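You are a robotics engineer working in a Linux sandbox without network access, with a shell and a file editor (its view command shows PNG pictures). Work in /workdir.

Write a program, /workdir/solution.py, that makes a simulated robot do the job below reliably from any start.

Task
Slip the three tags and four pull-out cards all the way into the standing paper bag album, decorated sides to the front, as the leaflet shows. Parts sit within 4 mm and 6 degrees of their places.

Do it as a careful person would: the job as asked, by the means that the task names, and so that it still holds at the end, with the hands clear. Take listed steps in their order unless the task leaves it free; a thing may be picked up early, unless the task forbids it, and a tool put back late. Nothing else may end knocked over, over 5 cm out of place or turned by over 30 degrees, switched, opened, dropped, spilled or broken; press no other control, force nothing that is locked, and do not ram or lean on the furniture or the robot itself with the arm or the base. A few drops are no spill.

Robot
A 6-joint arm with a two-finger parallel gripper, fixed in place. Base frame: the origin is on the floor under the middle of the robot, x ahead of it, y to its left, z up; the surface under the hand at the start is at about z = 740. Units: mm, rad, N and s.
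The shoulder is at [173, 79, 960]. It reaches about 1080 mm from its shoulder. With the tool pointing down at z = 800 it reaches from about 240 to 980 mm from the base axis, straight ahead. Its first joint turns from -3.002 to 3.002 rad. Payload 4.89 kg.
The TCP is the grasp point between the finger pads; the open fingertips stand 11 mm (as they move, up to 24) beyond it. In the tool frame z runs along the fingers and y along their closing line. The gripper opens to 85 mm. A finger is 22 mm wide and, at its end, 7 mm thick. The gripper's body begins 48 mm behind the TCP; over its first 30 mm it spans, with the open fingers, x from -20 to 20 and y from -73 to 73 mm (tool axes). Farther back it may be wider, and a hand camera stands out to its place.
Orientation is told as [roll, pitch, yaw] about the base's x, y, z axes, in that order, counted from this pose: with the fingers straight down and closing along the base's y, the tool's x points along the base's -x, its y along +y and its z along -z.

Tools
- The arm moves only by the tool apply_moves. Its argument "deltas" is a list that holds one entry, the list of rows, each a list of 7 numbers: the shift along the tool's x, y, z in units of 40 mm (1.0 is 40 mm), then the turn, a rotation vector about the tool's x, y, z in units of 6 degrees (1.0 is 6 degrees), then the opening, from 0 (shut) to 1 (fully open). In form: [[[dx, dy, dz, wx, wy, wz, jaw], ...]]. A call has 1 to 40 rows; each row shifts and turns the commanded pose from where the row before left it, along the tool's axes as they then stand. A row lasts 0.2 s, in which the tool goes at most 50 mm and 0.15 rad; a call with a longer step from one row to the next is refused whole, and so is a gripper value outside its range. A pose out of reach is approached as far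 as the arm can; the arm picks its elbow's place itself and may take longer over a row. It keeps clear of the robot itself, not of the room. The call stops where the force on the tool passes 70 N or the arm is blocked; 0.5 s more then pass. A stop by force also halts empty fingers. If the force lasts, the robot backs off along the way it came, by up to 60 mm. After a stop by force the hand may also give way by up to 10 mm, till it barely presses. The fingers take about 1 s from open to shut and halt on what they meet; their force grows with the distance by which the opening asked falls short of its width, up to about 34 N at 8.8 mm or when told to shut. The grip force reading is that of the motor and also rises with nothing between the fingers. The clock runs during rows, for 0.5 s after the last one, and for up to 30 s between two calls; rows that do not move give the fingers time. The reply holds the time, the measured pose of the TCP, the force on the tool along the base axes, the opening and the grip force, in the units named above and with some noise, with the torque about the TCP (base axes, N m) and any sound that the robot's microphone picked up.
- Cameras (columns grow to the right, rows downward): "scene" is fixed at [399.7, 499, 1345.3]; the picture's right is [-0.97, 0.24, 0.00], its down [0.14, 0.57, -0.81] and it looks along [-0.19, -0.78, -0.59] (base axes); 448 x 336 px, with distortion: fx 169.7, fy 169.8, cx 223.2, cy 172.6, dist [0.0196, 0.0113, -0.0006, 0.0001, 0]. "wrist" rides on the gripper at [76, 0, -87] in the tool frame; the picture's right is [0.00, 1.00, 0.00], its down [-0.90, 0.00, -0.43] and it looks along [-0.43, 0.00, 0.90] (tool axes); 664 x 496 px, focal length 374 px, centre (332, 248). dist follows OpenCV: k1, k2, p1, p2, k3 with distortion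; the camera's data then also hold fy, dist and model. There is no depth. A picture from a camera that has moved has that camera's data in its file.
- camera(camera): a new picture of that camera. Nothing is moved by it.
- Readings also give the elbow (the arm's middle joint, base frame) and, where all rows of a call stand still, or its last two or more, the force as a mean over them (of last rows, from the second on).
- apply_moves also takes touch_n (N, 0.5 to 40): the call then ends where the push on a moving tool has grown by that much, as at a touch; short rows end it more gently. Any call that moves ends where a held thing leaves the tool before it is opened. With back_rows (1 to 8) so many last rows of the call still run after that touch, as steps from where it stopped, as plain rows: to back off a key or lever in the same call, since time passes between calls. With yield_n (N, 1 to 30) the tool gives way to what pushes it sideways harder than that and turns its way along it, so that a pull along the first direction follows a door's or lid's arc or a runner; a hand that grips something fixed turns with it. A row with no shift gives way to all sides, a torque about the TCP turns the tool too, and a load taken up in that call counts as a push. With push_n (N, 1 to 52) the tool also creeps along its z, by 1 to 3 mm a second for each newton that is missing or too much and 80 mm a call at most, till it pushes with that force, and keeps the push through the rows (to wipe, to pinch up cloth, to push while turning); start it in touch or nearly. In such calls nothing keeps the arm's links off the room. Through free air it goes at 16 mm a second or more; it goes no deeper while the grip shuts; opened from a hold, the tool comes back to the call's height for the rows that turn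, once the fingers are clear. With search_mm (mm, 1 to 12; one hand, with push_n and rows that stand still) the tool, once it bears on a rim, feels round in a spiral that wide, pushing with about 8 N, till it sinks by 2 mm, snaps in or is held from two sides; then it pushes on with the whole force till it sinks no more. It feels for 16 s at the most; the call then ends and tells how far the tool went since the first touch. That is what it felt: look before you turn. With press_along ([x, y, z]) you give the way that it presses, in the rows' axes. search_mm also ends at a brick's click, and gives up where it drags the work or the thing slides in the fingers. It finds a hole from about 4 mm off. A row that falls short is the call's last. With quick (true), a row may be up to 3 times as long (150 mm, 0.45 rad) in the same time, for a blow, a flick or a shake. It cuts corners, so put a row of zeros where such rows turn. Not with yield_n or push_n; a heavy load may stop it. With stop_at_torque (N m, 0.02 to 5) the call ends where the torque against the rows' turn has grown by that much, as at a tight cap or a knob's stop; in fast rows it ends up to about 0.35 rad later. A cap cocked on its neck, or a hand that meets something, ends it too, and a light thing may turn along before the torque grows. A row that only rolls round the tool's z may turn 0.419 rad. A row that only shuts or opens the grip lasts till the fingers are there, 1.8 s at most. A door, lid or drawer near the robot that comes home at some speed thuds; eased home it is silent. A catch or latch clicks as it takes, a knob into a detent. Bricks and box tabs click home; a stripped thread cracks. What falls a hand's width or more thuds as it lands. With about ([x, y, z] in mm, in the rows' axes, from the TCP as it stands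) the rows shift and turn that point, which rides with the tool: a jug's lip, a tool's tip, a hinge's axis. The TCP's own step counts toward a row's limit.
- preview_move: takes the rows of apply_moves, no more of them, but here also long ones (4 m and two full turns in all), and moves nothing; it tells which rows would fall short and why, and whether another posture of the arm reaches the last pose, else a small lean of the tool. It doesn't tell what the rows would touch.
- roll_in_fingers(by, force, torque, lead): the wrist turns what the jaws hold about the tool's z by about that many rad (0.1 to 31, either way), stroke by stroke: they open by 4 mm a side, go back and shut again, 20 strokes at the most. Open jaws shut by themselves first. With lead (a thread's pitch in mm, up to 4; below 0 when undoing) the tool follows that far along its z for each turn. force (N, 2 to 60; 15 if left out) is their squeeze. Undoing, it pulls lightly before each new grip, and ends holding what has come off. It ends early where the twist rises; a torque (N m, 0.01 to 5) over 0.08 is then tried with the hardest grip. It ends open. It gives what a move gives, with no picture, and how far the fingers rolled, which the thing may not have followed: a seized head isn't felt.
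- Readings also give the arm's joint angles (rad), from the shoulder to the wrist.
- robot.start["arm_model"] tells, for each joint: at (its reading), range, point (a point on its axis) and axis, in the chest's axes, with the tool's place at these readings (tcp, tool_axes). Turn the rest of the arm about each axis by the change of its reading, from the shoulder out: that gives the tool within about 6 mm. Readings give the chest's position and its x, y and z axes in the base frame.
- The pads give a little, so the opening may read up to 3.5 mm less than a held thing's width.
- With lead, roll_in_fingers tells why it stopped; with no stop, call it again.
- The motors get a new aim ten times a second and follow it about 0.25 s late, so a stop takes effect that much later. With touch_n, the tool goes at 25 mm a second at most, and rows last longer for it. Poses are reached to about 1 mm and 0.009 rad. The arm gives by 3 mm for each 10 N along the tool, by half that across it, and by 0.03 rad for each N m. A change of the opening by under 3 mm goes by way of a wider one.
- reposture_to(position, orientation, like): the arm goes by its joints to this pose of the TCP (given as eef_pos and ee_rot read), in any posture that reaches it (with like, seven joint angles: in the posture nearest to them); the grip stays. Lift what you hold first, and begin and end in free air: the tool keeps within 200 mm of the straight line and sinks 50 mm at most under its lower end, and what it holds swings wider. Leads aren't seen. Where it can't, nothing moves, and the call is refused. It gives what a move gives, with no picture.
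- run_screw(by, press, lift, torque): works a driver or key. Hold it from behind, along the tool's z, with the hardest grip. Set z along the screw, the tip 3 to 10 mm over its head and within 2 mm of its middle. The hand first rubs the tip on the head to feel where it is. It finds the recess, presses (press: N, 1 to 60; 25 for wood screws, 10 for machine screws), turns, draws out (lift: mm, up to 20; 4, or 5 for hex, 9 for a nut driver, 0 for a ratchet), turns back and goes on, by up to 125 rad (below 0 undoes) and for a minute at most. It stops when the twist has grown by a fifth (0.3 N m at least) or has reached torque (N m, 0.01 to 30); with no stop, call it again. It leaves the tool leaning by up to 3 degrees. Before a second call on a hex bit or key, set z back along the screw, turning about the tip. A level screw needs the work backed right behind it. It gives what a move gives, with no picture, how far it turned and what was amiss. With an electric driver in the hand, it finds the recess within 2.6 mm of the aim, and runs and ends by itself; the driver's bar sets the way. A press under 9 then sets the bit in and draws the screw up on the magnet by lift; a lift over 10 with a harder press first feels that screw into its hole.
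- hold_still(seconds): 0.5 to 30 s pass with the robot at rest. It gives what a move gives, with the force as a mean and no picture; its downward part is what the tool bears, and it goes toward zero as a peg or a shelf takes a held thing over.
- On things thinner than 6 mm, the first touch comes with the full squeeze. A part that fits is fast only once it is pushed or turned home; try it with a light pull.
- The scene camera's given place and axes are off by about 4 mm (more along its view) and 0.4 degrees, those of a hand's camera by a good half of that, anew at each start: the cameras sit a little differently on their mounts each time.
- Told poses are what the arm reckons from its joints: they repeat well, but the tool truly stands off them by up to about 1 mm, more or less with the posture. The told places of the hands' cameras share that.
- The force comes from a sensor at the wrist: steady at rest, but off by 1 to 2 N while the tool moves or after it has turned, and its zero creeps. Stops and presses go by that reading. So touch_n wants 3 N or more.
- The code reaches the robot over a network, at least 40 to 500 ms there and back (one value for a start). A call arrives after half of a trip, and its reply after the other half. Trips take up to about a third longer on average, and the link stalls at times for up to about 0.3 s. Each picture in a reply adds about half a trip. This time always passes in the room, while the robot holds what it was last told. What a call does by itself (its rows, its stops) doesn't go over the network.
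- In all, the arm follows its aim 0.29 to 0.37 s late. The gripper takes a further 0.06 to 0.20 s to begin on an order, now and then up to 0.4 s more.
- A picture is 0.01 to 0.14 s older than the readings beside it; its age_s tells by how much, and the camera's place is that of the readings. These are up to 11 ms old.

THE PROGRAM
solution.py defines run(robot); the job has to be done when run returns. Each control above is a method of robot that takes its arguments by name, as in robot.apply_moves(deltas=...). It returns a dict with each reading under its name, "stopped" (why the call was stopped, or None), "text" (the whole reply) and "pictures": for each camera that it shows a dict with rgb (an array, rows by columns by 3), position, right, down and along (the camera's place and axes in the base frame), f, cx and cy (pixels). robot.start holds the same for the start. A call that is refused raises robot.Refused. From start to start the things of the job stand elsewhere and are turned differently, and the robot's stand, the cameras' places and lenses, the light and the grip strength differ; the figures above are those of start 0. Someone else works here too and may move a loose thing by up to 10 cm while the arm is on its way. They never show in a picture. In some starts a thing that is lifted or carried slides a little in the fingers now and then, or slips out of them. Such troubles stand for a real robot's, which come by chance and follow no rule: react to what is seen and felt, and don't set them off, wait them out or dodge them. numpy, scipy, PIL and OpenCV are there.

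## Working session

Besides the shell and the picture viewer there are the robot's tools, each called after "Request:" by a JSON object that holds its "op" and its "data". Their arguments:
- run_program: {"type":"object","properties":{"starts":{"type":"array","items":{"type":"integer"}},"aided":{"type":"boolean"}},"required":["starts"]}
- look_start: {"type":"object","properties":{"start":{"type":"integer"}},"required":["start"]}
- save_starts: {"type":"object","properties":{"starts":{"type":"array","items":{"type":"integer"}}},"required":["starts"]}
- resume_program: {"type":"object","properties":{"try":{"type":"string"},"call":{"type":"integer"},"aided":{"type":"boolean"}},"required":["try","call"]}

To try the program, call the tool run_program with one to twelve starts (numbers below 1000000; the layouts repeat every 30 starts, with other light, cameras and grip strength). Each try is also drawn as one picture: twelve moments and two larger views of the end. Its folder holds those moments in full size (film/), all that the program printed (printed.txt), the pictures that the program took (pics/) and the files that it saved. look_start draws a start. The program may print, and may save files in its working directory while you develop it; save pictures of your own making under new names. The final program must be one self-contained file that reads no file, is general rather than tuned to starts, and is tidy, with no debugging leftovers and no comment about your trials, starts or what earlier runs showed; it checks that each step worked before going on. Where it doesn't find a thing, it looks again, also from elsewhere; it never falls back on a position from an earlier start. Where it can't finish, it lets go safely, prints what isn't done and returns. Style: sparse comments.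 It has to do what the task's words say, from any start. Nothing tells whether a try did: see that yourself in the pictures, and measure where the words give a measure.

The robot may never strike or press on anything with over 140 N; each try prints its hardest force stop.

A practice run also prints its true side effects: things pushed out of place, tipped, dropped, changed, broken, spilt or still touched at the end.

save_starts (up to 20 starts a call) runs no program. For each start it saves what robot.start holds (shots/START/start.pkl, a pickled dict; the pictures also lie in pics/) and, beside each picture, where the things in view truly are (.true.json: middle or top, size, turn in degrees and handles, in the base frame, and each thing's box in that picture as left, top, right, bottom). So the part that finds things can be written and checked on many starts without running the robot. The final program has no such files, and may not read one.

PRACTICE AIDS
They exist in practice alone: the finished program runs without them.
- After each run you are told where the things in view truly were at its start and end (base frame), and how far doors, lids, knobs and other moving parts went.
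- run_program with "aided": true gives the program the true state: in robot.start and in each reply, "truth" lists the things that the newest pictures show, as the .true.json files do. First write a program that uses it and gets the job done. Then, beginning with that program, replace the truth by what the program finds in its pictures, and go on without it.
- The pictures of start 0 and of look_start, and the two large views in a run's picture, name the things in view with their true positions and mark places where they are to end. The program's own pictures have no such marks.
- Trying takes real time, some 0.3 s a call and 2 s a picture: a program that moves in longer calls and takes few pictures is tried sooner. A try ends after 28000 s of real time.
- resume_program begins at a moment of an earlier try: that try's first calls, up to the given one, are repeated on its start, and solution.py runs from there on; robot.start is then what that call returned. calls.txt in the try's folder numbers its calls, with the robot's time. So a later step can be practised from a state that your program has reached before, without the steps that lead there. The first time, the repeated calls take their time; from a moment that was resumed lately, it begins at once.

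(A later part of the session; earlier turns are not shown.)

```bash
cd /workdir && cat dev/build.sh && dev/build.sh final && wc -l solution.py && awk 'length>110' solution.py | wc -l && sed -n 1,420p solution.py
```

```text
#!/bin/sh
cd /workdir
cat src/*.py > dev/clean.py
if [ "$1" = final ]; then cp dev/clean.py solution.py; else cat dev/clean.py dev/logger.py $1 > solution.py; fi
python3 -c "import ast;exec(open('solution.py').read())" && wc -l dev/clean.py
1344 dev/clean.py
1344 solution.py
1
"""Fills a zigzag paper bag album with three tags and four pull-out cards.

Frames are 4x4 matrices in mm. The board, its stands, the pages and the parts
all have x to the right, y to the back and z up, as seen from the front.
"""
from collections import namedtuple
from contextlib import suppress
from functools import lru_cache
from itertools import islice, product

import cv2
import numpy as np
from numpy.linalg import inv
from scipy.ndimage import gaussian_filter1d, maximum_filter1d
from scipy.optimize import least_squares, linear_sum_assignment
from scipy.spatial.transform import Rotation


def frame(x=0.0, y=0.0, z=0.0, rx=0.0, ry=0.0, rz=0.0):
    """A shift in mm and a rotation vector in degrees."""
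    T = np.eye(4)
    T[:3, :3] = Rotation.from_rotvec([rx, ry, rz], degrees=True).as_matrix()
    T[:3, 3] = x, y, z
    return T


def apply(T, points):
    return np.asarray(points, float) @ T[:3, :3].T + T[:3, 3]


def between(A, B):
    """The shift and rotation vector that lead from A to B, in A's axes."""
    T = inv(A) @ B
    return np.r_[T[:3, 3], Rotation.from_matrix(T[:3, :3]).as_rotvec(degrees=True)]


def near(A, B, mm, degrees):
    return np.all(np.linalg.norm(between(A, B).reshape(2, 3), axis=1) < (mm, degrees))


def lattice(*axes):
    return np.stack(np.meshgrid(*axes, indexing="ij"), -1).reshape(-1, len(axes)).astype(float)


def box(T, x, y, z):
    """The map from the cube with corners at -1 and 1 to a box with these ranges in a frame."""
    low, high = np.transpose([x, y, z])
    return T @ frame(*(low + high) / 2) @ np.diag([*(high - low) / 2, 1])


UP = np.array([0, 0, 1.0])

# The board: a cutting mat with an inch grid, seven slotted stands and the album.
MAT_HEIGHT = 758.0
MAT_HALF = np.array([345.0, 165.0])
BOARD_BOX = box(frame(), *np.outer(MAT_HALF, (-1, 1)), (-18, 0))
PITCH = 25.4
GRID = (PITCH * np.arange(-12.5, 13), PITCH * np.arange(-6, 7))
ALBUM = frame(y=55)
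PAGES = [frame(x=99.53 * (i - 1.5), rz=18 * (-1) ** i) for i in range(4)]
BACK_RIM = (0, 2.6, 116)

# frame: the middle of a slot's floor. The heights above it are those of its mouth, of the wall
# behind it and of what the fingertips must stay over. berth: the gap kept in passing that wall.
Slot = namedtuple("Slot", "frame mouth wall top berth")
POCKET = Slot(frame(-19, -5.35, 32), mouth=44, wall=78, top=84, berth=2.5)
BAG = Slot(frame(z=4), mouth=106, wall=112, top=112, berth=0.7)


def stands(x, ys):
    return [Slot(frame(x, y), mouth=20, wall=20, top=20, berth=0) for y in ys]


# A tint is the logarithm of a colour, less its mean.
KRAFT, CREAM = (0.37, 0.12, -0.49), (0.1, 0.04, -0.14)

# patch: a bit of the face in the part's own colour. corner: where its right edge ends, seen
# from the hand. grip: where the fingertips go. neck: the middle, width and heights at which
# a fallen part can be pinched by its edges. lane: the y of its way to the album.
Kind = namedtuple("Kind", "outline back patch corner grip neck lane stands slot")
TAG = Kind(
    outline=[(-16.2, 0), (-21.1, 2.1), (-23.2, 7), (-23.2, 90), (-13, 104),
             (13, 104), (23.2, 90), (23.2, 7), (21.1, 2.1), (16.2, 0)],
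    back=KRAFT, patch=(0, 0, 96), corner=(22.9, 0, 5.2), grip=(0, 0, 60), neck=(0, 46.4, (72, 42, 12)),
    lane=-100, stands=stands(265, (-95, -20, 55)), slot=POCKET)
CARD = Kind(
    outline=[(-36.2, 0), (-41.1, 2.1), (-43.2, 7), (-43.2, 104), (11, 104), (11, 119), (14.2, 126.8),
             (22, 130), (31.2, 130), (39, 126.8), (42.2, 119), (42.2, 104), (43.2, 102), (43.2, 7),
             (41.1, 2.1), (36.2, 0)],
    back=CREAM, patch=(27, 0, 113), corner=(42.8, 0, 5.2), grip=(22, 0, 87), neck=(26.6, 31.2, (107.5,)),
    lane=-5, stands=stands(-275, (-105, -37, 31, 99)), slot=BAG)
THICKNESS = 1.6
MIDDLE = np.array([0, 0, 52.0])
TAB_TOP = (33, 0, 130)

# The leaflet's steps.
Part = namedtuple("Part", "name kind page tint")
PARTS = [
    Part("lace tag", TAG, 0, (0.03, 0.0, -0.03)),
    Part("daisy tag", TAG, 1, (0.39, 0.23, -0.62)),
    Part("button tag", TAG, 2, (-0.49, 0.24, 0.25)),
    Part("floral card", CARD, 0, (0.78, -0.22, -0.56)),
    Part("fern card", CARD, 1, (-0.05, 0.4, -0.35)),
    Part("dotted card", CARD, 2, (-0.49, 0.01, 0.48)),
    Part("striped card", CARD, 3, (0.78, 0.21, -0.99)),
]


def sample(image, pixels):
    """Bilinear values at pixels of any shape; zero outside the picture."""
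    flat = pixels.reshape(-1, 2).astype(np.float32)
    padded = np.resize(flat, (len(flat) // 1024 + 1, 1024, 2))
    values = cv2.remap(image, padded, None, cv2.INTER_LINEAR)
    values = values.reshape(-1, *image.shape[2:])[:len(flat)]
    return values.reshape(pixels.shape[:-1] + image.shape[2:])


def blur(image, sigma):
    return cv2.GaussianBlur(image, (0, 0), sigma)


def peaks(rows):
    """Place (in fractional steps) and height of the highest inner value of each row."""
    i = np.arange(len(rows))
    k = 1 + np.argmax(rows[:, 1:-1], axis=1)
    a, b, c = rows[i, k - 1], rows[i, k], rows[i, k + 1]
    return k + np.clip(0.5 * (a - c) / np.minimum(a - 2 * b + c, -1e-9), -1, 1), b


class View:
    """A wrist picture; told is the camera's frame as the arm reckons it."""

    def __init__(self, picture, mount):
        self.rgb = np.asarray(picture["rgb"], np.float32)
        self.log = np.log(blur(self.rgb, 0.7) + 8)
        u, _, vt = np.linalg.svd(np.column_stack([picture[k] for k in ("right", "down", "along")]))
        self.told = frame(*picture["position"])
        self.told[:3, :3] = u @ vt
        self.mount = mount
        self.f = picture["f"]
        self.centre = np.array([picture["cx"], picture["cy"]]) - 0.5
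        smooth = blur(self.log, 1.0)
        light = smooth.mean(axis=2)
        tint = smooth - light[..., None]
        pale = (light > np.median(light)) & (np.linalg.norm(tint, axis=2) < 0.35)
        self.cast = np.median(tint[pale], axis=0) if pale.any() else np.zeros(3)
        self.balanced = np.float32(self.rgb / np.exp(self.cast))
        chroma = np.linalg.norm(tint - self.cast, axis=2)
        self.coloured = np.float32((chroma > 0.28) & (light > 3.3))
        self.plain = np.float32((chroma < 0.16) & (light > 4.1))
        black = np.float32((chroma < 0.2) & (light < 4.1))
        black[:int(picture["cy"])] = 0
        self.fingers = cv2.dilate(cv2.erode(black, np.ones((9, 9))), np.ones((15, 15)))

    @property
    def pose(self):
        return self.told @ self.mount

    def project(self, T, points):
        q = apply(inv(self.pose) @ T, points)
        return q[..., :2] / np.maximum(q[..., 2:], 1.0) * self.f + self.centre

    def on_plane(self, T, pixels):
        """Where the pixels' rays meet the plane z = 0 of a frame."""
        C = inv(T) @ self.pose
        rays = np.c_[(pixels - self.centre) / self.f, np.ones(len(pixels))] @ C[:3, :3].T
        return C[:2, 3] - rays[:, :2] * C[2, 3] / rays[:, 2:]

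    def inside(self, pixels):
        return np.all((pixels > 2) & (pixels < np.array(self.rgb.shape[1::-1]) - 3), axis=-1)

    def hidden(self, pixels):
        return sample(self.fingers, pixels) > 0


def grid_marks(view, board, reach, lines=GRID):
    """Finds the grid line along each cell side, up to reach mm from where it is expected.

    Rows hold the pixel, the axis across the line, the line's place and pixels per mm.
    """
    step, flank = 0.25, 14
    across = step * np.arange(-int(reach / step) - flank, int(reach / step) + flank + 1)
    light = view.log.mean(axis=2)
    marks = []
    for axis in (0, 1):
        normal, tangent = np.eye(3)[axis], np.eye(3)[1 - axis]
        sides = lattice(lines[axis], lines[1 - axis][:-1] + PITCH / 2) @ [normal, tangent]
        sides = sides[view.inside(view.project(board, sides))]
        patch = across[:, None, None] * normal + np.linspace(-9, 9, 16)[:, None] * tangent
        pixels = view.project(board, sides[:, None, None] + patch)
        if not len(sides):
            continue
        clear = sample(view.plain, pixels).mean(axis=(1, 2)) > 0.97
        sides, pixels = sides[clear], pixels[clear]
        if not len(sides):
            continue
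        profile = sample(light, pixels).mean(axis=2)
        ridge = -16 * gaussian_filter1d(profile - profile.mean(axis=1, keepdims=True), 4, order=2)
        place, height = peaks(ridge[:, flank:-flank])
        i, k = np.arange(len(sides)), np.round(place).astype(int) + flank
        rise = np.sort([profile[i, k] - profile[i, k + s] for s in (-12, 12)], axis=0)
        good = (height > 0.005) & (rise[0] > 0.2 * rise[1]) & (rise[0] > 0.005) & (rise[1] < 0.35)
        a, b = pixels[:, -1, 8] - pixels[:, 0, 8], pixels[:, 0, -1] - pixels[:, 0, 0]
        scale = np.abs(a[:, 0] * b[:, 1] - a[:, 1] * b[:, 0]) / np.linalg.norm(b, axis=1)
        found = view.project(board, sides + (across[flank] + step * place)[:, None] * normal)
        rows = np.c_[found, np.full(len(sides), axis), sides[:, axis], scale / np.ptp(across)]
        marks.append(rows[good & (rows[:, 4] > 0.45)])
    return np.concatenate(marks) if marks else np.zeros((0, 5))


def grid_errors(view, board, marks):
    """How far the marks lie from their lines, in units of their uncertainty."""
    places = view.on_plane(board, marks[:, :2])[np.arange(len(marks)), marks[:, 2].astype(int)]
    return (places - marks[:, 3]) / np.hypot(0.2, 0.2 / marks[:, 4])


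def track_board(view, board, spread=(3, 3, 0.5, 0.03, 0.03, 0.3), reaches=(4, 2)):
    """Refines the board's frame from its grid; None if the grid is not where it should be."""
    spread, change = np.array(spread), np.zeros(6)
    for reach in reaches:
        marks = grid_marks(view, board @ frame(*change * spread), reach)
        if len(marks) < 16:
            return None
        fit = least_squares(
            lambda c: np.r_[grid_errors(view, board @ frame(*c * spread), marks), c],
            change, loss="soft_l1")
        change = fit.x
    close = np.abs(fit.fun[:-6]) < 2
    if close.mean() < 0.65 or min(np.sum(close & (marks[:, 2] == axis)) for axis in (0, 1)) < 6:
        return None
    return board @ frame(*change * spread)


def calibrate(views, board):
    """Fits the camera's place on its mount together with the board's frame."""
    spread = np.array([4, 4, 6, 0.4, 0.4, 0.4, 10, 10, 10, 0.3, 0.3, 2])
    change = np.zeros(12)

    def settle(c):
        for view in views:
            view.mount = frame(*(c * spread)[:6])
        return board @ frame(*(c * spread)[6:])

    def errors(c):
        T = settle(c)
        return np.concatenate([grid_errors(v, T, m) for v, m in zip(views, marks)] + [c])

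    for count, reach in [(n + 1, 10) for n in range(len(views))] + [(len(views), 4), (len(views), 2)]:
        T = settle(change)
        marks = [grid_marks(view, T, reach) for view in views[:count]]
        change = least_squares(errors, change, loss="soft_l1").x
    close = np.abs(errors(change)[:-12]) < 2
    if len(close) < 150 or close.mean() < 0.65:
        return None
    return settle(change), views[0].mount


def grid_frame(view):
    """A frame on a crossing of the mat's grid, found from the grid's spectrum."""
    step, size = 1.5, 2048
    level = frame(z=MAT_HEIGHT)
    eye = view.pose[:3, 3]
    middle = view.on_plane(level, view.centre[None] - [0, 60])[0]
    span = step * np.arange(-300, 300)
    ground = (lattice(span, span, [0]) + [*middle, 0]).reshape(600, 600, 3)
    pixels = view.project(level, ground)
    plain = cv2.erode(view.plain, np.ones((7, 7)), borderValue=0)
    light = sample(view.log.mean(axis=2), pixels)
    ridge = np.clip(light - blur(light, 2), -0.03, 0.03) * sample(plain, pixels)
    spectrum = np.abs(np.fft.fftshift(np.fft.fft2(ridge, (size, size)))).astype(np.float32).T
    angle, pitch = lattice(np.radians(np.arange(-45, 45, 0.1)), PITCH * np.arange(0.9, 1.1, 0.002)).T
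    power = [sum(sample(spectrum, size / 2 + (n * size * step / pitch)[:, None]
                        * np.c_[np.cos(angle + a), np.sin(angle + a)]) for n in (1, 2, 3, 4))
             for a in (0, np.pi / 2)]
    best = np.argmax(power[0] * power[1])
    turned = frame(*middle, MAT_HEIGHT, rz=np.degrees(angle[best]))
    phase = apply(inv(turned), ground)[..., :2] / pitch[best] % 1
    folded = [np.histogram(phase[..., a], 50, (0, 1), weights=ridge)[0] for a in (0, 1)]
    offset = (np.argmax(gaussian_filter1d(folded, 2, mode="wrap"), axis=1) + 0.5) / 50 * pitch[best]
    crossing = eye + (apply(turned, [*offset, 0]) - eye) * PITCH / pitch[best]
    return frame(*crossing, rz=np.degrees(angle[best]))


def search_board(view):
    """The board's likeliest frame in one picture and the share of its furniture seen there."""
    crossing = grid_frame(view)
    lines = PITCH * np.arange(-18, 19)
    marks = grid_marks(view, crossing, 8, (lines, lines))
    places = view.on_plane(crossing, marks[:, :2])
    places = places[np.abs(places[np.arange(len(marks)), marks[:, 2].astype(int)] - marks[:, 3]) < 1.5]
    company = np.sum(np.linalg.norm(places[:, None] - places, axis=2) < 1.2 * PITCH, axis=1)
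    places = places[company >= 6]
    if len(places) < 10:
        return None, 0.0
    places = apply(crossing, np.c_[places, np.zeros(len(places))])
    vote = view.coloured - view.plain
    furniture = [apply(ALBUM @ page, lattice(np.linspace(-45, 45, 7), [0], [8, 40, 75, 108]))
                 for page in PAGES]
    furniture += [apply(stand.frame, lattice(kind.corner[0] * np.linspace(-1, 1, 7), [-4, 4], [14]))
                  for kind in (TAG, CARD) for stand in kind.stands]
    furniture = np.concatenate(furniture)
    shifts = PITCH * lattice(np.arange(-24.5, 25), np.arange(-18, 19), [0])
    best = (-np.inf, None)
    for quarter in range(4):
        T = crossing @ frame(rz=90 * quarter)
        score = sample(vote, view.project(T, shifts[:, None] + furniture)).sum(axis=1)
        beyond = np.abs(apply(inv(T), places)[:, :2] - shifts[:, None, :2]) > MAT_HALF
        score -= 4 * beyond.any(axis=2).sum(axis=1)
        if score.max() > best[0]:
            best = (score.max(), T @ frame(*shifts[np.argmax(score)]))
    return best[1], best[0] / len(furniture)


# Pixels between the samples across an edge.
STEP = 0.25


def pieces(corners, length):
    """Cuts a line through the corners into short straight pieces."""
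    ends = [np.linspace(a, b, 2 + int(np.linalg.norm(b - a) / length))
            for a, b in zip(corners[:-1], corners[1:])]
    return np.concatenate([np.stack([e[:-1], e[1:]], axis=1) for e in ends])


def rim(kind, length):
    """A part's outline in short pieces, clockwise as seen from the front."""
    return pieces(np.insert(kind.outline + kind.outline[:1], 1, 0, axis=1), length)


def face_points(kind, step):
    outline = np.float32(kind.outline)
    return np.array([(x, 0, z) for x, z in lattice(np.arange(-42, 43, step), np.arange(1, 130, step))
                     if cv2.pointPolygonTest(outline, (x, z), False) > 0])


def shown_edges(view, T, edges):
    """The edges that the fingers leave in sight, and their normals in the picture."""
    ends = view.project(T, edges)
    shown = view.inside(ends).all(axis=1) & ~view.hidden(ends).any(axis=1)
    along = (ends[:, 1] - ends[:, 0])[shown]
    return edges[shown], along[:, ::-1] * [-1, 1] / np.linalg.norm(along, axis=1, keepdims=True)


def colours_across(view, T, edges, normal, half):
    """The colours across each edge, from half steps left of it to as many on its right."""
    ends = view.project(T, edges)
    line = ends[:, :1] + np.linspace(0.1, 0.9, 12)[:, None] * np.diff(ends, axis=1)
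    across = STEP * np.arange(-half, half + 1)[:, None] * normal[:, None]
    return sample(view.balanced, line[:, None] + across[:, :, None]).mean(axis=2)


def contrast(view, T, edges):
    light = np.log(colours_across(view, T, *shown_edges(view, T, edges), int(3 / STEP)) + 8)
    return np.abs(light[:, 0] - light[:, -1]).sum()


def fit_edges(view, T, edges, reach, rate):
    """Moves a frame by up to reach till its edges lie on the picture's.

    rate turns the colours across the edges into votes of 0 to 1.
    Returns the frame and the share of the edges that are seen there.
    """
    reach, count = np.array(reach, float), len(edges)
    edges, normal = shown_edges(view, T, edges)
    if len(edges) < max(5, count / 3):
        return T, 0.0
    moves = np.diag(reach)[reach > 0]
    middle = edges.mean(axis=1)
    effect = np.array([np.sum(normal * (view.project(T @ frame(*m), middle)
                                        - view.project(T @ frame(*-m), middle)), axis=1) / 2
                       for m in moves])
    half = int((np.abs(effect).sum(axis=0).max() + 8) / STEP)
    strength = rate(colours_across(view, T, edges, normal, half))

    def votes(changes):
        index = np.clip(np.rint(changes @ effect / STEP).astype(int) + half, 0, 2 * half)
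        return strength[np.arange(len(edges)), index]

    counts = 2 * np.ceil(np.abs(effect).max(axis=1) / 0.8).astype(int) + 1
    tries = lattice(*[np.linspace(-1, 1, n) for n in counts])
    best = tries[np.argmax(votes(tries).mean(axis=1))]
    tries = best + lattice(*[np.linspace(-2, 2, 13) / (n - 1) for n in counts])
    best = tries[np.argmax(votes(tries).mean(axis=1))]
    return T @ frame(*best @ moves), np.mean(votes(best) > 0.4)


def fit_album(view, album):
    """The album's frame from the tan tops of its back walls, seen from above."""
    def rate(colours):
        tan = colours[..., 0] - colours[..., 2]
        ridge = -gaussian_filter1d(tan - tan.mean(axis=1, keepdims=True), 1.1 / STEP, order=2) / STEP ** 2
        return np.maximum(ridge, 0) / (ridge.max(axis=1, keepdims=True) + 1)

    edges = [pieces(apply(page, np.add(BACK_RIM, [(-42, 0, 0), (42, 0, 0)])), 9) for page in PAGES]
    return fit_edges(view, album, np.concatenate(edges), (3, 1.3, 0, 0, 0, 0.5), rate)


def tints(colours):
    log = np.log(colours + 8)
    return log - log.mean(axis=-1, keepdims=True)


def tint_gap(colours, tint):
    """An angle that grows with the difference in hue, less so with that in saturation."""
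    found = tints(colours)
    sizes = (np.sum(found ** 2, axis=-1) + 0.09) * (np.dot(tint, tint) + 0.09)
    return np.arccos(np.minimum((found @ tint + 0.09) / np.sqrt(sizes), 1))


def patch_colour(view, T, kind):
    patch = lattice(np.linspace(-7, 7, 8), [0], np.linspace(-3, 3, 4)) + kind.patch
    return np.median(sample(view.balanced, view.project(T, patch)), axis=0)


def silhouette(view, T, kind):
    """A part's outline, clockwise in the picture, each piece on the face that bounds it there."""
    edges = rim(kind, 7)
    sight = (inv(T) @ view.pose)[:3, 3] - edges[:, 0]
    outward = np.cross(edges[:, 1] - edges[:, 0], [0, 1, 0])
    far = np.sign(np.sum(sight * outward, axis=1)) * -np.sign(sight[:, 1])
```

```bash
cd /workdir && sed -n 420,860p solution.py
```

```text
    far = np.sign(np.sum(sight * outward, axis=1)) * -np.sign(sight[:, 1])
    edges[..., 1] = far[:, None] * THICKNESS / 2
    return edges if sight[0, 1] < 0 else edges[:, ::-1]


def outline_votes(colours, *inside):
    """Votes for steps that have one of these tints on their right and something else on their left."""
    slope = np.linalg.norm(gaussian_filter1d(colours, 0.8 / STEP, axis=1, order=1), axis=2) / STEP
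    inner, outer = (np.roll(colours, int(shift / STEP), axis=1) for shift in (-2.5, 2.5))
    alike = np.clip(2.2 - np.min([tint_gap(inner, tint) for tint in inside], axis=0) / 0.25, 0, 1)
    tinted = np.linalg.norm(tints(inner) - tints(outer), axis=2)
    slope *= alike * (0.5 + np.minimum(tinted / 0.3, 1))
    distinct = np.minimum(np.linalg.norm(np.log((inner + 8) / (outer + 8)), axis=2) / 0.2, 1)
    return distinct * slope / (maximum_filter1d(slope, int(6 / STEP), axis=1) + 2)


def fit_part(view, holder, depth, part, reach):
    """The frame of a part that stands in a slot so deep; None if it is not there."""
    edges = silhouette(view, holder, part.kind)
    T, seen = fit_edges(view, holder, edges[edges[..., 2].min(axis=1) > depth + 2], reach,
                        lambda colours: outline_votes(colours, part.tint))
    colour = patch_colour(view, T, part.kind)
    return T if seen > 0.55 and tint_gap(colour, part.tint) < min(0.45, tint_gap(colour, KRAFT)) else None


def fan(start, end, rows, columns):
    """The pixels of lines that set out beside start and meet at end."""
    length = np.linalg.norm(end - start)
    along = (end - start) / length
    aside = np.outer(1 - rows / length, columns)
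    return start + rows[:, None, None] * along + aside[..., None] * along[::-1] * [1, -1]


def find_corner(view, T, kind):
    """The pixel where the right edge of a held part ends, against the mat."""
    corner = np.array(kind.corner)
    tip, root = view.project(T, [corner, [corner[0], 0, kind.grip[2] + 15]])
    rows = np.arange(-60, 40, STEP)
    pixels = fan(tip, root, rows, np.arange(-8, 8.1, STEP))
    image = cv2.GaussianBlur(view.balanced, (5, 3), 0.8, sigmaY=0.5)
    ground = (sample(image, pixels - [4, 0]) + sample(image, pixels + [4, 0])) / 2
    ridge = (sample(image, pixels) - ground) / (ground.mean(axis=1, keepdims=True) + 8)
    ridge -= 0.6 * ridge.mean(axis=2, keepdims=True)
    size = np.linalg.norm(gaussian_filter1d(ridge, 1 / STEP, axis=0), axis=2)
    column = 4 + np.argmax(size[rows > 5, 4:-4].mean(axis=0))
    usual = np.median(size[rows > 5, column])
    row = np.argmin(np.cumsum(np.minimum(size[:, column] / max(0.4 * usual, 0.045), 2) - 1))
    if usual < 0.05 or not 16 < row < len(rows) - 80:
        return None
    end = ridge[row + 8:row + 56, column - 4:column + 5].mean(axis=0)
    best = np.argmax(np.linalg.norm(end, axis=1))
    column += best - 4
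    rise = gaussian_filter1d(ridge[:, column] @ end[best], 1.2 / STEP, order=1)
    return pixels[row - 16 + np.argmax(rise[row - 16:row + 17]), column]


def tab_slide(view, T, tint):
    """How far a card has slid, by where the top of its tab vanishes between the pads."""
    slides = np.arange(0, 42, 0.1)
    pixels = view.project(T, TAB_TOP - lattice([0], [0], slides))
    colours = sample(view.balanced, pixels[:, None] + lattice(np.arange(-3, 4), [0]))
    chroma = np.sum(tints(colours) @ tint * (tint_gap(colours, tint) < 0.7), axis=1)
    return slides[np.argmin(np.cumsum(np.clip(chroma / np.percentile(chroma, 90) - 0.45, -0.2, 0.5)))]


def fit_held(view, T, part):
    """The frame of a part that was gripped at T and may since have slid; a card also swings."""
    kind = part.kind
    corner = find_corner(view, T, kind)
    spread = np.array([0.2, 0.6, 12, 0.4, 0, 0])
    if kind is CARD:
        T, spread = T @ frame(z=-tab_slide(view, T, part.tint)), np.array([0.2, 0.6, 0, 0.4, 5, 0])
    if corner is None:
        return T
    pivot = frame(*kind.grip) @ frame(z=20)

    def moved(c):
        return T @ pivot @ frame(*c * spread) @ inv(pivot)

    def errors(c):
        return np.r_[c, (view.project(moved(c), kind.corner) - corner) / (0.2, 0.5)]

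    return moved(least_squares(errors, np.zeros(6)).x)


def fit_outline(views, T, outline, inside, spread, pivot):
    """Fits a free part's frame to its outline in some pictures; also gives the share seen."""
    def moved(c):
        return T @ frame(*pivot) @ frame(*c * spread) @ inv(frame(*pivot))

    def errors(c):
        at = moved(c)
        return np.concatenate([[]] + [np.sum(normal * (view.project(at, points) - found), axis=1) / 0.4
                                      for view, points, normal, found in marks])

    def softened(c):
        scaled = errors(c) * 2 / reach
        return np.r_[np.sign(scaled) * np.sqrt(np.log1p(scaled ** 2)) * reach / 2, c]

    change = np.zeros(6)
    for reach in (8, 5, 3, 2):
        marks, whole, at, half = [], 400, moved(change), int((reach + 4) / STEP)
        for view in views:
            sight = (inv(at) @ view.pose)[:3, 3] - pivot
            edges, normal = shown_edges(view, at, outline(view, at))
            if len(edges) and abs(sight[1]) > 0.25 * np.linalg.norm(sight):
                votes = outline_votes(colours_across(view, at, edges, normal, half), *inside)
                place, height = peaks(votes * (1 - (STEP * np.arange(-half, half + 1) / (reach + 2)) ** 2))
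                points, good = edges.mean(axis=1), height > 0.35
                found = view.project(at, points) + STEP * (place - half)[:, None] * normal
                marks.append((view, points[good], normal[good], found[good]))
                whole += np.linalg.norm(points - MIDDLE, axis=1).sum()
        change = least_squares(softened, change, ftol=1e-4).x
    levers = [np.linalg.norm(point - MIDDLE) for _, points, _, _ in marks for point in points]
    return moved(change), np.dot(np.abs(errors(change)) < 2.5, levers) / whole


def fit_pinched(views, T, part):
    """The frame of a part that was pinched at T and may since have swung; None if it is not seen."""
    x, _, heights = part.kind.neck
    pivot = frame(x, 0, heights[0] + 3)
    for view in views:
        view.fingers[:] = 0  # a grey part in the hand's shade would pass for a finger
    edges = rim(part.kind, 5) - (0, THICKNESS / 2, 0)
    edges = edges[(edges[:, 0, 2] < 55) | (edges[:, 0, 2] == edges[:, 1, 2])]
    fits = []
    for swing, slide in lattice(range(-9, 15, 3), range(-15, 6, 3)):
        start = T @ pivot @ frame(y=-1, rx=swing) @ frame(z=slide) @ inv(pivot)
        fits.append(fit_outline(views, start, lambda *_: edges, [part.tint, KRAFT],
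                                np.array([0.5, 0.5, 3, 4, 1, 1]), pivot[:3, 3] - (0, 0, slide)))
    T, seen = max(fits, key=lambda fit: fit[1] * sum(contrast(view, fit[0], edges) for view in views))
    return T if seen > 0.5 else None


def part_boxes(kind, T):
    half = kind.corner[0] + 1
    body, tab = box(T, (-half, half), (-3.5, 3.5), (0, 104)), box(T, (10, 43), (-3.5, 3.5), (104, 130))
    return [body, tab] if kind is CARD else [body]


def furniture_boxes(album, standing):
    """Boxes round all that is on or by the board; standing lists the parts' kinds and frames."""
    boxes = [box(frame(0, 185, -18, rx=55), (-230, 230), (0, 340), (-60, 0)),
             box(frame(), (-650, -390), (-180, 180), (-18, -8))]
    for page in PAGES:
        boxes += [box(album @ page, (-53, 53), (-3.5, 3.5), (0, 116)),
                  box(album @ page, (-25, 25), (-14.5, 14.5), (0, 16))]
    boxes += [box(album @ page, (-48, 10), (-8.5, 0), (28, 76)) for page in PAGES[:3]]
    for kind in (TAG, CARD):
        half = kind.corner[0] + 7
        boxes += [box(stand.frame, (-half, half), (-9, 9), (0, 20)) for stand in kind.stands]
    return boxes + [B for kind, T in standing for B in part_boxes(kind, T)]


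def cover(view, boxes):
    """Where some boxes are in a picture whose camera frame is given on the board."""
    mask = np.zeros(view.rgb.shape[:2], np.float32)
    for B in boxes:
        corners = view.project(B, lattice(*[(-1, 1)] * 3))
        cv2.fillConvexPoly(mask, cv2.convexHull(np.rint(corners).astype(np.int32)), 1)
    return mask


def stray_votes(view, furniture):
    """1 where a picture shows something stray, below 0 on bare ground, 0 on known things."""
    known = cv2.dilate(cover(view, furniture), np.ones((7, 7))) + view.fingers > 0
    mat = cv2.erode(cover(view, [BOARD_BOX]), np.ones((15, 15))) > 0
    light = view.log.mean(axis=2)
    light -= np.percentile(light[mat], 70)
    warmth = blur(view.log[..., 0] - view.log[..., 2], 1.0)
    warmth -= np.median(warmth[mat & ~known])
    stray = mat & (light > 0.2) | (warmth + 0.2 * light > 0.24) | (view.coloured > 0)
    return blur(np.float32(np.where(stray, 1, np.where(mat, -1, -0.3)) * ~known), 1.0)


def own_votes(view, part):
    """1 where a picture shows the colour of the part's face, a little below 0 elsewhere."""
    return np.float32(np.clip(2.5 - tint_gap(blur(view.balanced, 1.5), part.tint) / 0.12, -0.2, 1))


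def stray_frames(views, votes, kind, slots):
    """Frames in which a part of this kind covers the most votes, on the ground or askew in a slot."""
    face = face_points(kind, 6)
    middle = face.mean(axis=0)

    def frames(guesses):
        """A guess holds the middle's x and y, the lowest point's z, the slope and the turn."""
        slope, turn = (Rotation.from_rotvec(guesses[:, 3:] * axes) for axes in (1 - UP, UP))
        T = np.tile(np.eye(4), (len(guesses), 1, 1))
        T[:, :3, :3] = (slope * turn).as_matrix() @ frame(rx=-90)[:3, :3]
        T[:, :3, 3] = guesses[:, :3] - T[:, :3, :3] @ middle
        T[:, 2, 3] = guesses[:, 2] - (T[:, 2, :3] @ face.T).min(axis=1)
        return T

    def score(guesses):
        T = frames(guesses)
        points = face @ T[:, :3, :3].transpose(0, 2, 1) + T[:, None, :3, 3]
        total = 0
        for view, vote in zip(views, votes):
            sight = points.mean(axis=1) - view.pose[:3, 3]
            size = np.abs(np.sum(sight * T[:, :3, 1], axis=1)) / np.linalg.norm(sight, axis=1) ** 3
            total += size * (sample(vote, view.project(np.eye(4), points)).mean(axis=1) - 0.05)
        return total

    spots = lattice(np.arange(-370, 400, 8), np.arange(-250, 200, 8), (0, 20, 40))
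    weight = np.mean([sample(vote, view.project(np.eye(4), spots)) for view, vote in zip(views, votes)], axis=0)
    weight = np.maximum(weight, 1e-3) ** 3
    rng = np.random.default_rng(0)
    guesses = np.c_[rng.choice(spots, 3000, p=weight / weight.sum()) * (1, 1, 0),
                    rng.normal(0, 0.6, (3000, 2)), rng.uniform(-np.pi, np.pi, 3000)]
    for slot in slots:
        wedged = rng.uniform((-40, 0, 0, 0, 0, -1.6), (40, 0, slot.wall, 0, 0, 1.6), (500, 6))
        wedged[:, :3], wedged[:, 3:5] = apply(slot.frame, wedged[:, :3]), slot.frame[:2, 0] * np.pi / 2
        guesses = np.r_[guesses, wedged]
    for keep, size in zip(np.geomspace(80, 16, 30).astype(int), np.geomspace(1, 0.05, 30)):
        guesses = guesses[np.argsort(-score(guesses))[:keep]]
        steps = rng.normal(0, size, (keep, 24, 6)) * (9, 9, 3, 0.25, 0.25, 0.3)
        tries = guesses[:, None] + steps * np.linspace(0, 1, 24)[:, None]
        tries[..., 2] = tries[..., 2].clip(-18, np.maximum(22, 1.1 * guesses[:, 2:3] - 3))
        guesses = tries[np.arange(keep), score(tries.reshape(-1, 6)).reshape(keep, -1).argmax(axis=1)]
    return frames(guesses)


def best_fit(views, frames, part):
    """The frame near one of these, flipped or not, that best fits the part, and how well it does."""
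    middle = frame(*MIDDLE)
    starts = []
    for T in frames:
        for flip in (frame(), frame(rx=180), frame(ry=180), frame(rz=180)):
            start = T @ middle @ flip @ inv(middle)
            if not any(near(start, other, 5, 5) for other in starts):
                starts.append(start)
    fits = []
    eye = np.mean([view.pose[:3, 3] for view in views], axis=0)
    for start in starts:
        side = np.sign(apply(inv(start), eye)[1])
        tint, other = (part.kind.back, part.tint)[::int(side)]
        facing = [view for view in views if side * (inv(start) @ view.pose)[1, 3] > 0]
        T, seen = fit_outline(facing, start, lambda view, T: silhouette(view, T, part.kind),
                              (tint, part.tint), np.full(6, 5.0), MIDDLE)
        colours = np.array([patch_colour(view, T @ frame(z=-z), part.kind)
                            for view in facing for z in (40, 60, 80)])
        gaps = tint_gap(colours, tint), tint_gap(colours, other)
        seen += 0.2 * np.tanh(np.sum(np.sign(gaps[1] - gaps[0]) * (np.minimum(*gaps) < 0.3)) / 4) - 0.2
        fits.append((T, seen))
    return max(fits, key=lambda fit: fit[1])


def find_stray(views, furniture, part, slots):
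    """The frame on the board of a part that has fallen; None if the pictures do not show it."""
    stray = np.array([stray_votes(view, furniture) for view in views])
    own = np.array([own_votes(view, part) for view in views])
    best, score, face = None, 0.5, face_points(part.kind, 4)
    for votes in (stray, own + 0.4 * stray):
        T, seen = best_fit(views, stray_frames(views, votes, part.kind, slots), part)
        support = max(sample(vote, view.project(T, face)).mean() for view, vote in zip(views, stray))
        if seen > score and support > 0.05:
            best, score = T, seen
        if score > 0.8:
            break
    return best


WIDEST = 85.0
FINGERTIP = 24.0


class Trouble(Exception):
    """The job cannot go on."""


def heading(T):
    return np.degrees(np.arctan2(-T[0, 1], T[1, 1]))


def way(A, B, stride):
    """Tool poses on a straight line from A to B that never turn the wrist through its stop."""
    turn, shift = heading(B) - heading(A), B[:3, 3] - A[:3, 3]
    rest = between(frame(rz=turn) @ A, B)[3:]
    count = int(max(np.linalg.norm(shift) / stride, (abs(turn) + np.linalg.norm(rest)) / 8)) + 1
    poses = []
    for t in np.arange(1, count + 1) / count:
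        poses.append(frame(rz=t * turn) @ A @ frame(0, 0, 0, *t * rest))
        poses[-1][:3, 3] = A[:3, 3] + t * shift
    return poses


class Arm:
    """Straight moves of the tool; pose is where the tool is taken to be."""

    def __init__(self, robot):
        self.robot, self.reading = robot, robot.start
        self.pose = self.measured()
        self.opening = min(robot.start["opening"], WIDEST)
        self.gripping = False
        self.mount = np.eye(4)
        self.lens, self.looks = np.eye(4), 0

    def measured(self):
        T = frame(*self.reading["eef_pos"])
        T[:3, :3] = Rotation.from_euler("xyz", self.reading["ee_rot"]).as_matrix()
        return T @ frame(ry=180)

    def look(self):
        """Takes a picture, whose camera frame also tells the tool's pose best."""
        view = View(self.robot.camera(camera="wrist")["pictures"]["wrist"], self.mount)
        self.looks += 1
        self.lens = self.lens @ frame(*between(self.measured() @ self.lens, view.told) / self.looks)
        self.pose = view.told @ inv(self.lens)
        return view

    def send(self, steps, **options):
        """Runs the rows; False if they were stopped."""
        rows = [[*map(float, s / [40, 40, 40, 6, 6, 6]), self.opening / WIDEST] for s in steps]
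        for first in range(0, len(rows), 40):
            self.reading = self.robot.apply_moves(deltas=[rows[first:first + 40]], **options)
            if self.reading["stopped"]:
                self.pose[:3, 3] = self.reading["eef_pos"]
                if "left the tool" in self.reading["stopped"]:
                    self.pose, self.gripping = self.measured(), False
                return False
        return True

    def move(self, *legs, **options):
        """Goes through legs of (pose, mm per row); False if it did not get to the end."""
        path = [self.pose]
        for goal, stride in legs:
            path += way(path[-1], goal, stride)
        self.pose = path[-1].copy()
        done = self.send([between(a, b) for a, b in zip(path, path[1:] + path[-1:])], **options)
        if not near(self.measured(), self.pose, 6, 2):
            self.pose = self.measured()
            return False
        return done

    def travel(self, *goals):
        """A free move; only the loss of a held part may cut it short."""
        gripping = self.gripping
        for legs in (goals, goals[-1:], goals[-1:]):
            if self.move(*[(goal, 40) for goal in legs]) or gripping != self.gripping:
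                return
            if self.reading["stopped"] or not near(self.pose, goals[-1], 40, 10):
                break
        raise Trouble("the arm did not get where it was sent")

    def grip(self, width):
        """Shuts fully on a part's faces, gently on its edges."""
        self.opening, self.gripping = max(0.0, width - 4.5), True
        self.send(np.zeros((2, 6)))

    def release(self, opening, wait=True):
        self.opening, self.gripping = opening, False
        if wait:
            self.send(np.zeros((2, 6)))

    @property
    def holding(self):
        return self.gripping and self.reading["opening"] > (self.opening + 1.3 if self.opening else 0.7)


def hand(x, y, z, turn=0.0, tip=0.0, lean=0.0):
    """A tool pose with the fingers down and, unless turned, the camera on the right."""
    return frame(x, y, z, tip, lean) @ frame(rz=turn) @ frame(rx=180)


# off: the way back from the part. ready: whether the part can go into the album from this hold.
Pinch = namedtuple("Pinch", "cost tool off width ready")
SLANT = 25.0
PINCH_GAP = 11.0


def fingertip(opening):
    """How far the fingertips stand beyond the TCP."""
    return np.sqrt(57.5 ** 2 - (opening / 2 - 5.5) ** 2) - 33.2


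@lru_cache
def hand_points(opening):
    """Points that fill the fingers, the gripper, its camera and the wrist."""
    half, tip = opening / 2, fingertip(opening)
    blocks = [((-11, 11), (half, half + 8), (tip - 18, tip)),
              ((-13, 13), (half, half + 20), (-25, tip - 18)),
              ((-22, 22), (0, max(62, half + 32)), (-80, -25)),
              ((-42, 42), (0, 42), (-200, -80)),
              ((42, 102), (0, 28), (-120, -70))]
    points = np.concatenate([lattice(*[np.linspace(a, b, 2 + int((b - a) / 7)) for a, b in block])
                             for block in blocks])
    return np.r_[points, points * (1, -1, 1)]


def collides(points, furniture):
    low, high = points.min(axis=0), points.max(axis=0)
    for B in furniture + [BOARD_BOX]:
        extent = np.abs(B[:3, :3]).sum(axis=1)
        if np.all((B[:3, 3] + extent > low) & (B[:3, 3] - extent < high)):
            below = points[points[:, 2] < B[2, 3] + extent[2]]
            if np.any(np.all(np.abs(apply(inv(B), below)) < 1, axis=1)):
                return True
    return low[2] < -18


def upper_side(T):
    return T[:3, 1] * np.sign(T[2, 1])


def handy(tool):
    """Whether the wrist can take this pose close over the board and keep off the table."""
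    tilt = np.degrees(np.arccos(-tool[2, 2].clip(-1, 1)))
    leftward = tool[0, 2] < -8 * abs(tool[1, 2])
    return -150 < heading(frame(rz=-90) @ tool) < 120 and tilt < (69 if leftward else 40)


def edge_pinches(kind, T):
    """Pinches across a tag or a card's tab, for a part that lies."""
    face = 180 * (T[2, 1] > 0)
    level = np.clip(-np.degrees(np.arctan(T[2, 0] / T[2, 1])), -25, 25)
    x, width, heights = kind.neck
    for height, slant, turn, roll in lattice(heights, (SLANT, 40, 55, 70, 82, 98, 110, 122), (-90, 90),
                                             (level, 0) if abs(level) > 6 else [level]):
        span, drop = np.abs(apply(frame(rz=roll * (abs(roll) > 6)), (width, 0, 0)))[:2]
        neck = T @ frame(x, 0, height, rz=face + roll) @ frame(y=drop / 2)
        corner = hand(0, 0, 3 if slant > 90 else min(11, 4 * np.tan(np.radians(slant))), turn, slant)
        tool = neck @ corner @ frame(-11 * np.sign(corner[1, 0]), 0, -fingertip(width))
        hangs = (height, slant, turn) == (heights[0], SLANT, -90) and abs(roll) <= 6
        cost = 4 * abs(tool[2, 1]) + abs(roll) / 40 + abs(abs(slant - 90) - 24) / 100 - hangs
        yield Pinch(cost, tool, -neck[:3, 1], span, hangs and not face)


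def face_pinches(kind, T):
    """Pinches of the two faces by the upper rim, for a part that leans."""
    down = -T[2, :3] * (1, 0, 1)
    down /= np.linalg.norm(down)
    for a, b in rim(kind, 12):
        if np.cross(b - a, [0, 1, 0]) @ down < -0.6 * np.linalg.norm(b - a):
            for turn in (0, 180):
                tool = T @ hand(*(a + b) / 2 + (7 - FINGERTIP) * down, turn,
                                lean=np.degrees(np.arctan2(-down[0], -down[2])))
                lever = np.linalg.norm(np.cross((a + b) / 2 - MIDDLE, down))
                yield Pinch(0.7 + lever / 200, tool, -tool[:3, 2], THICKNESS, False)
```

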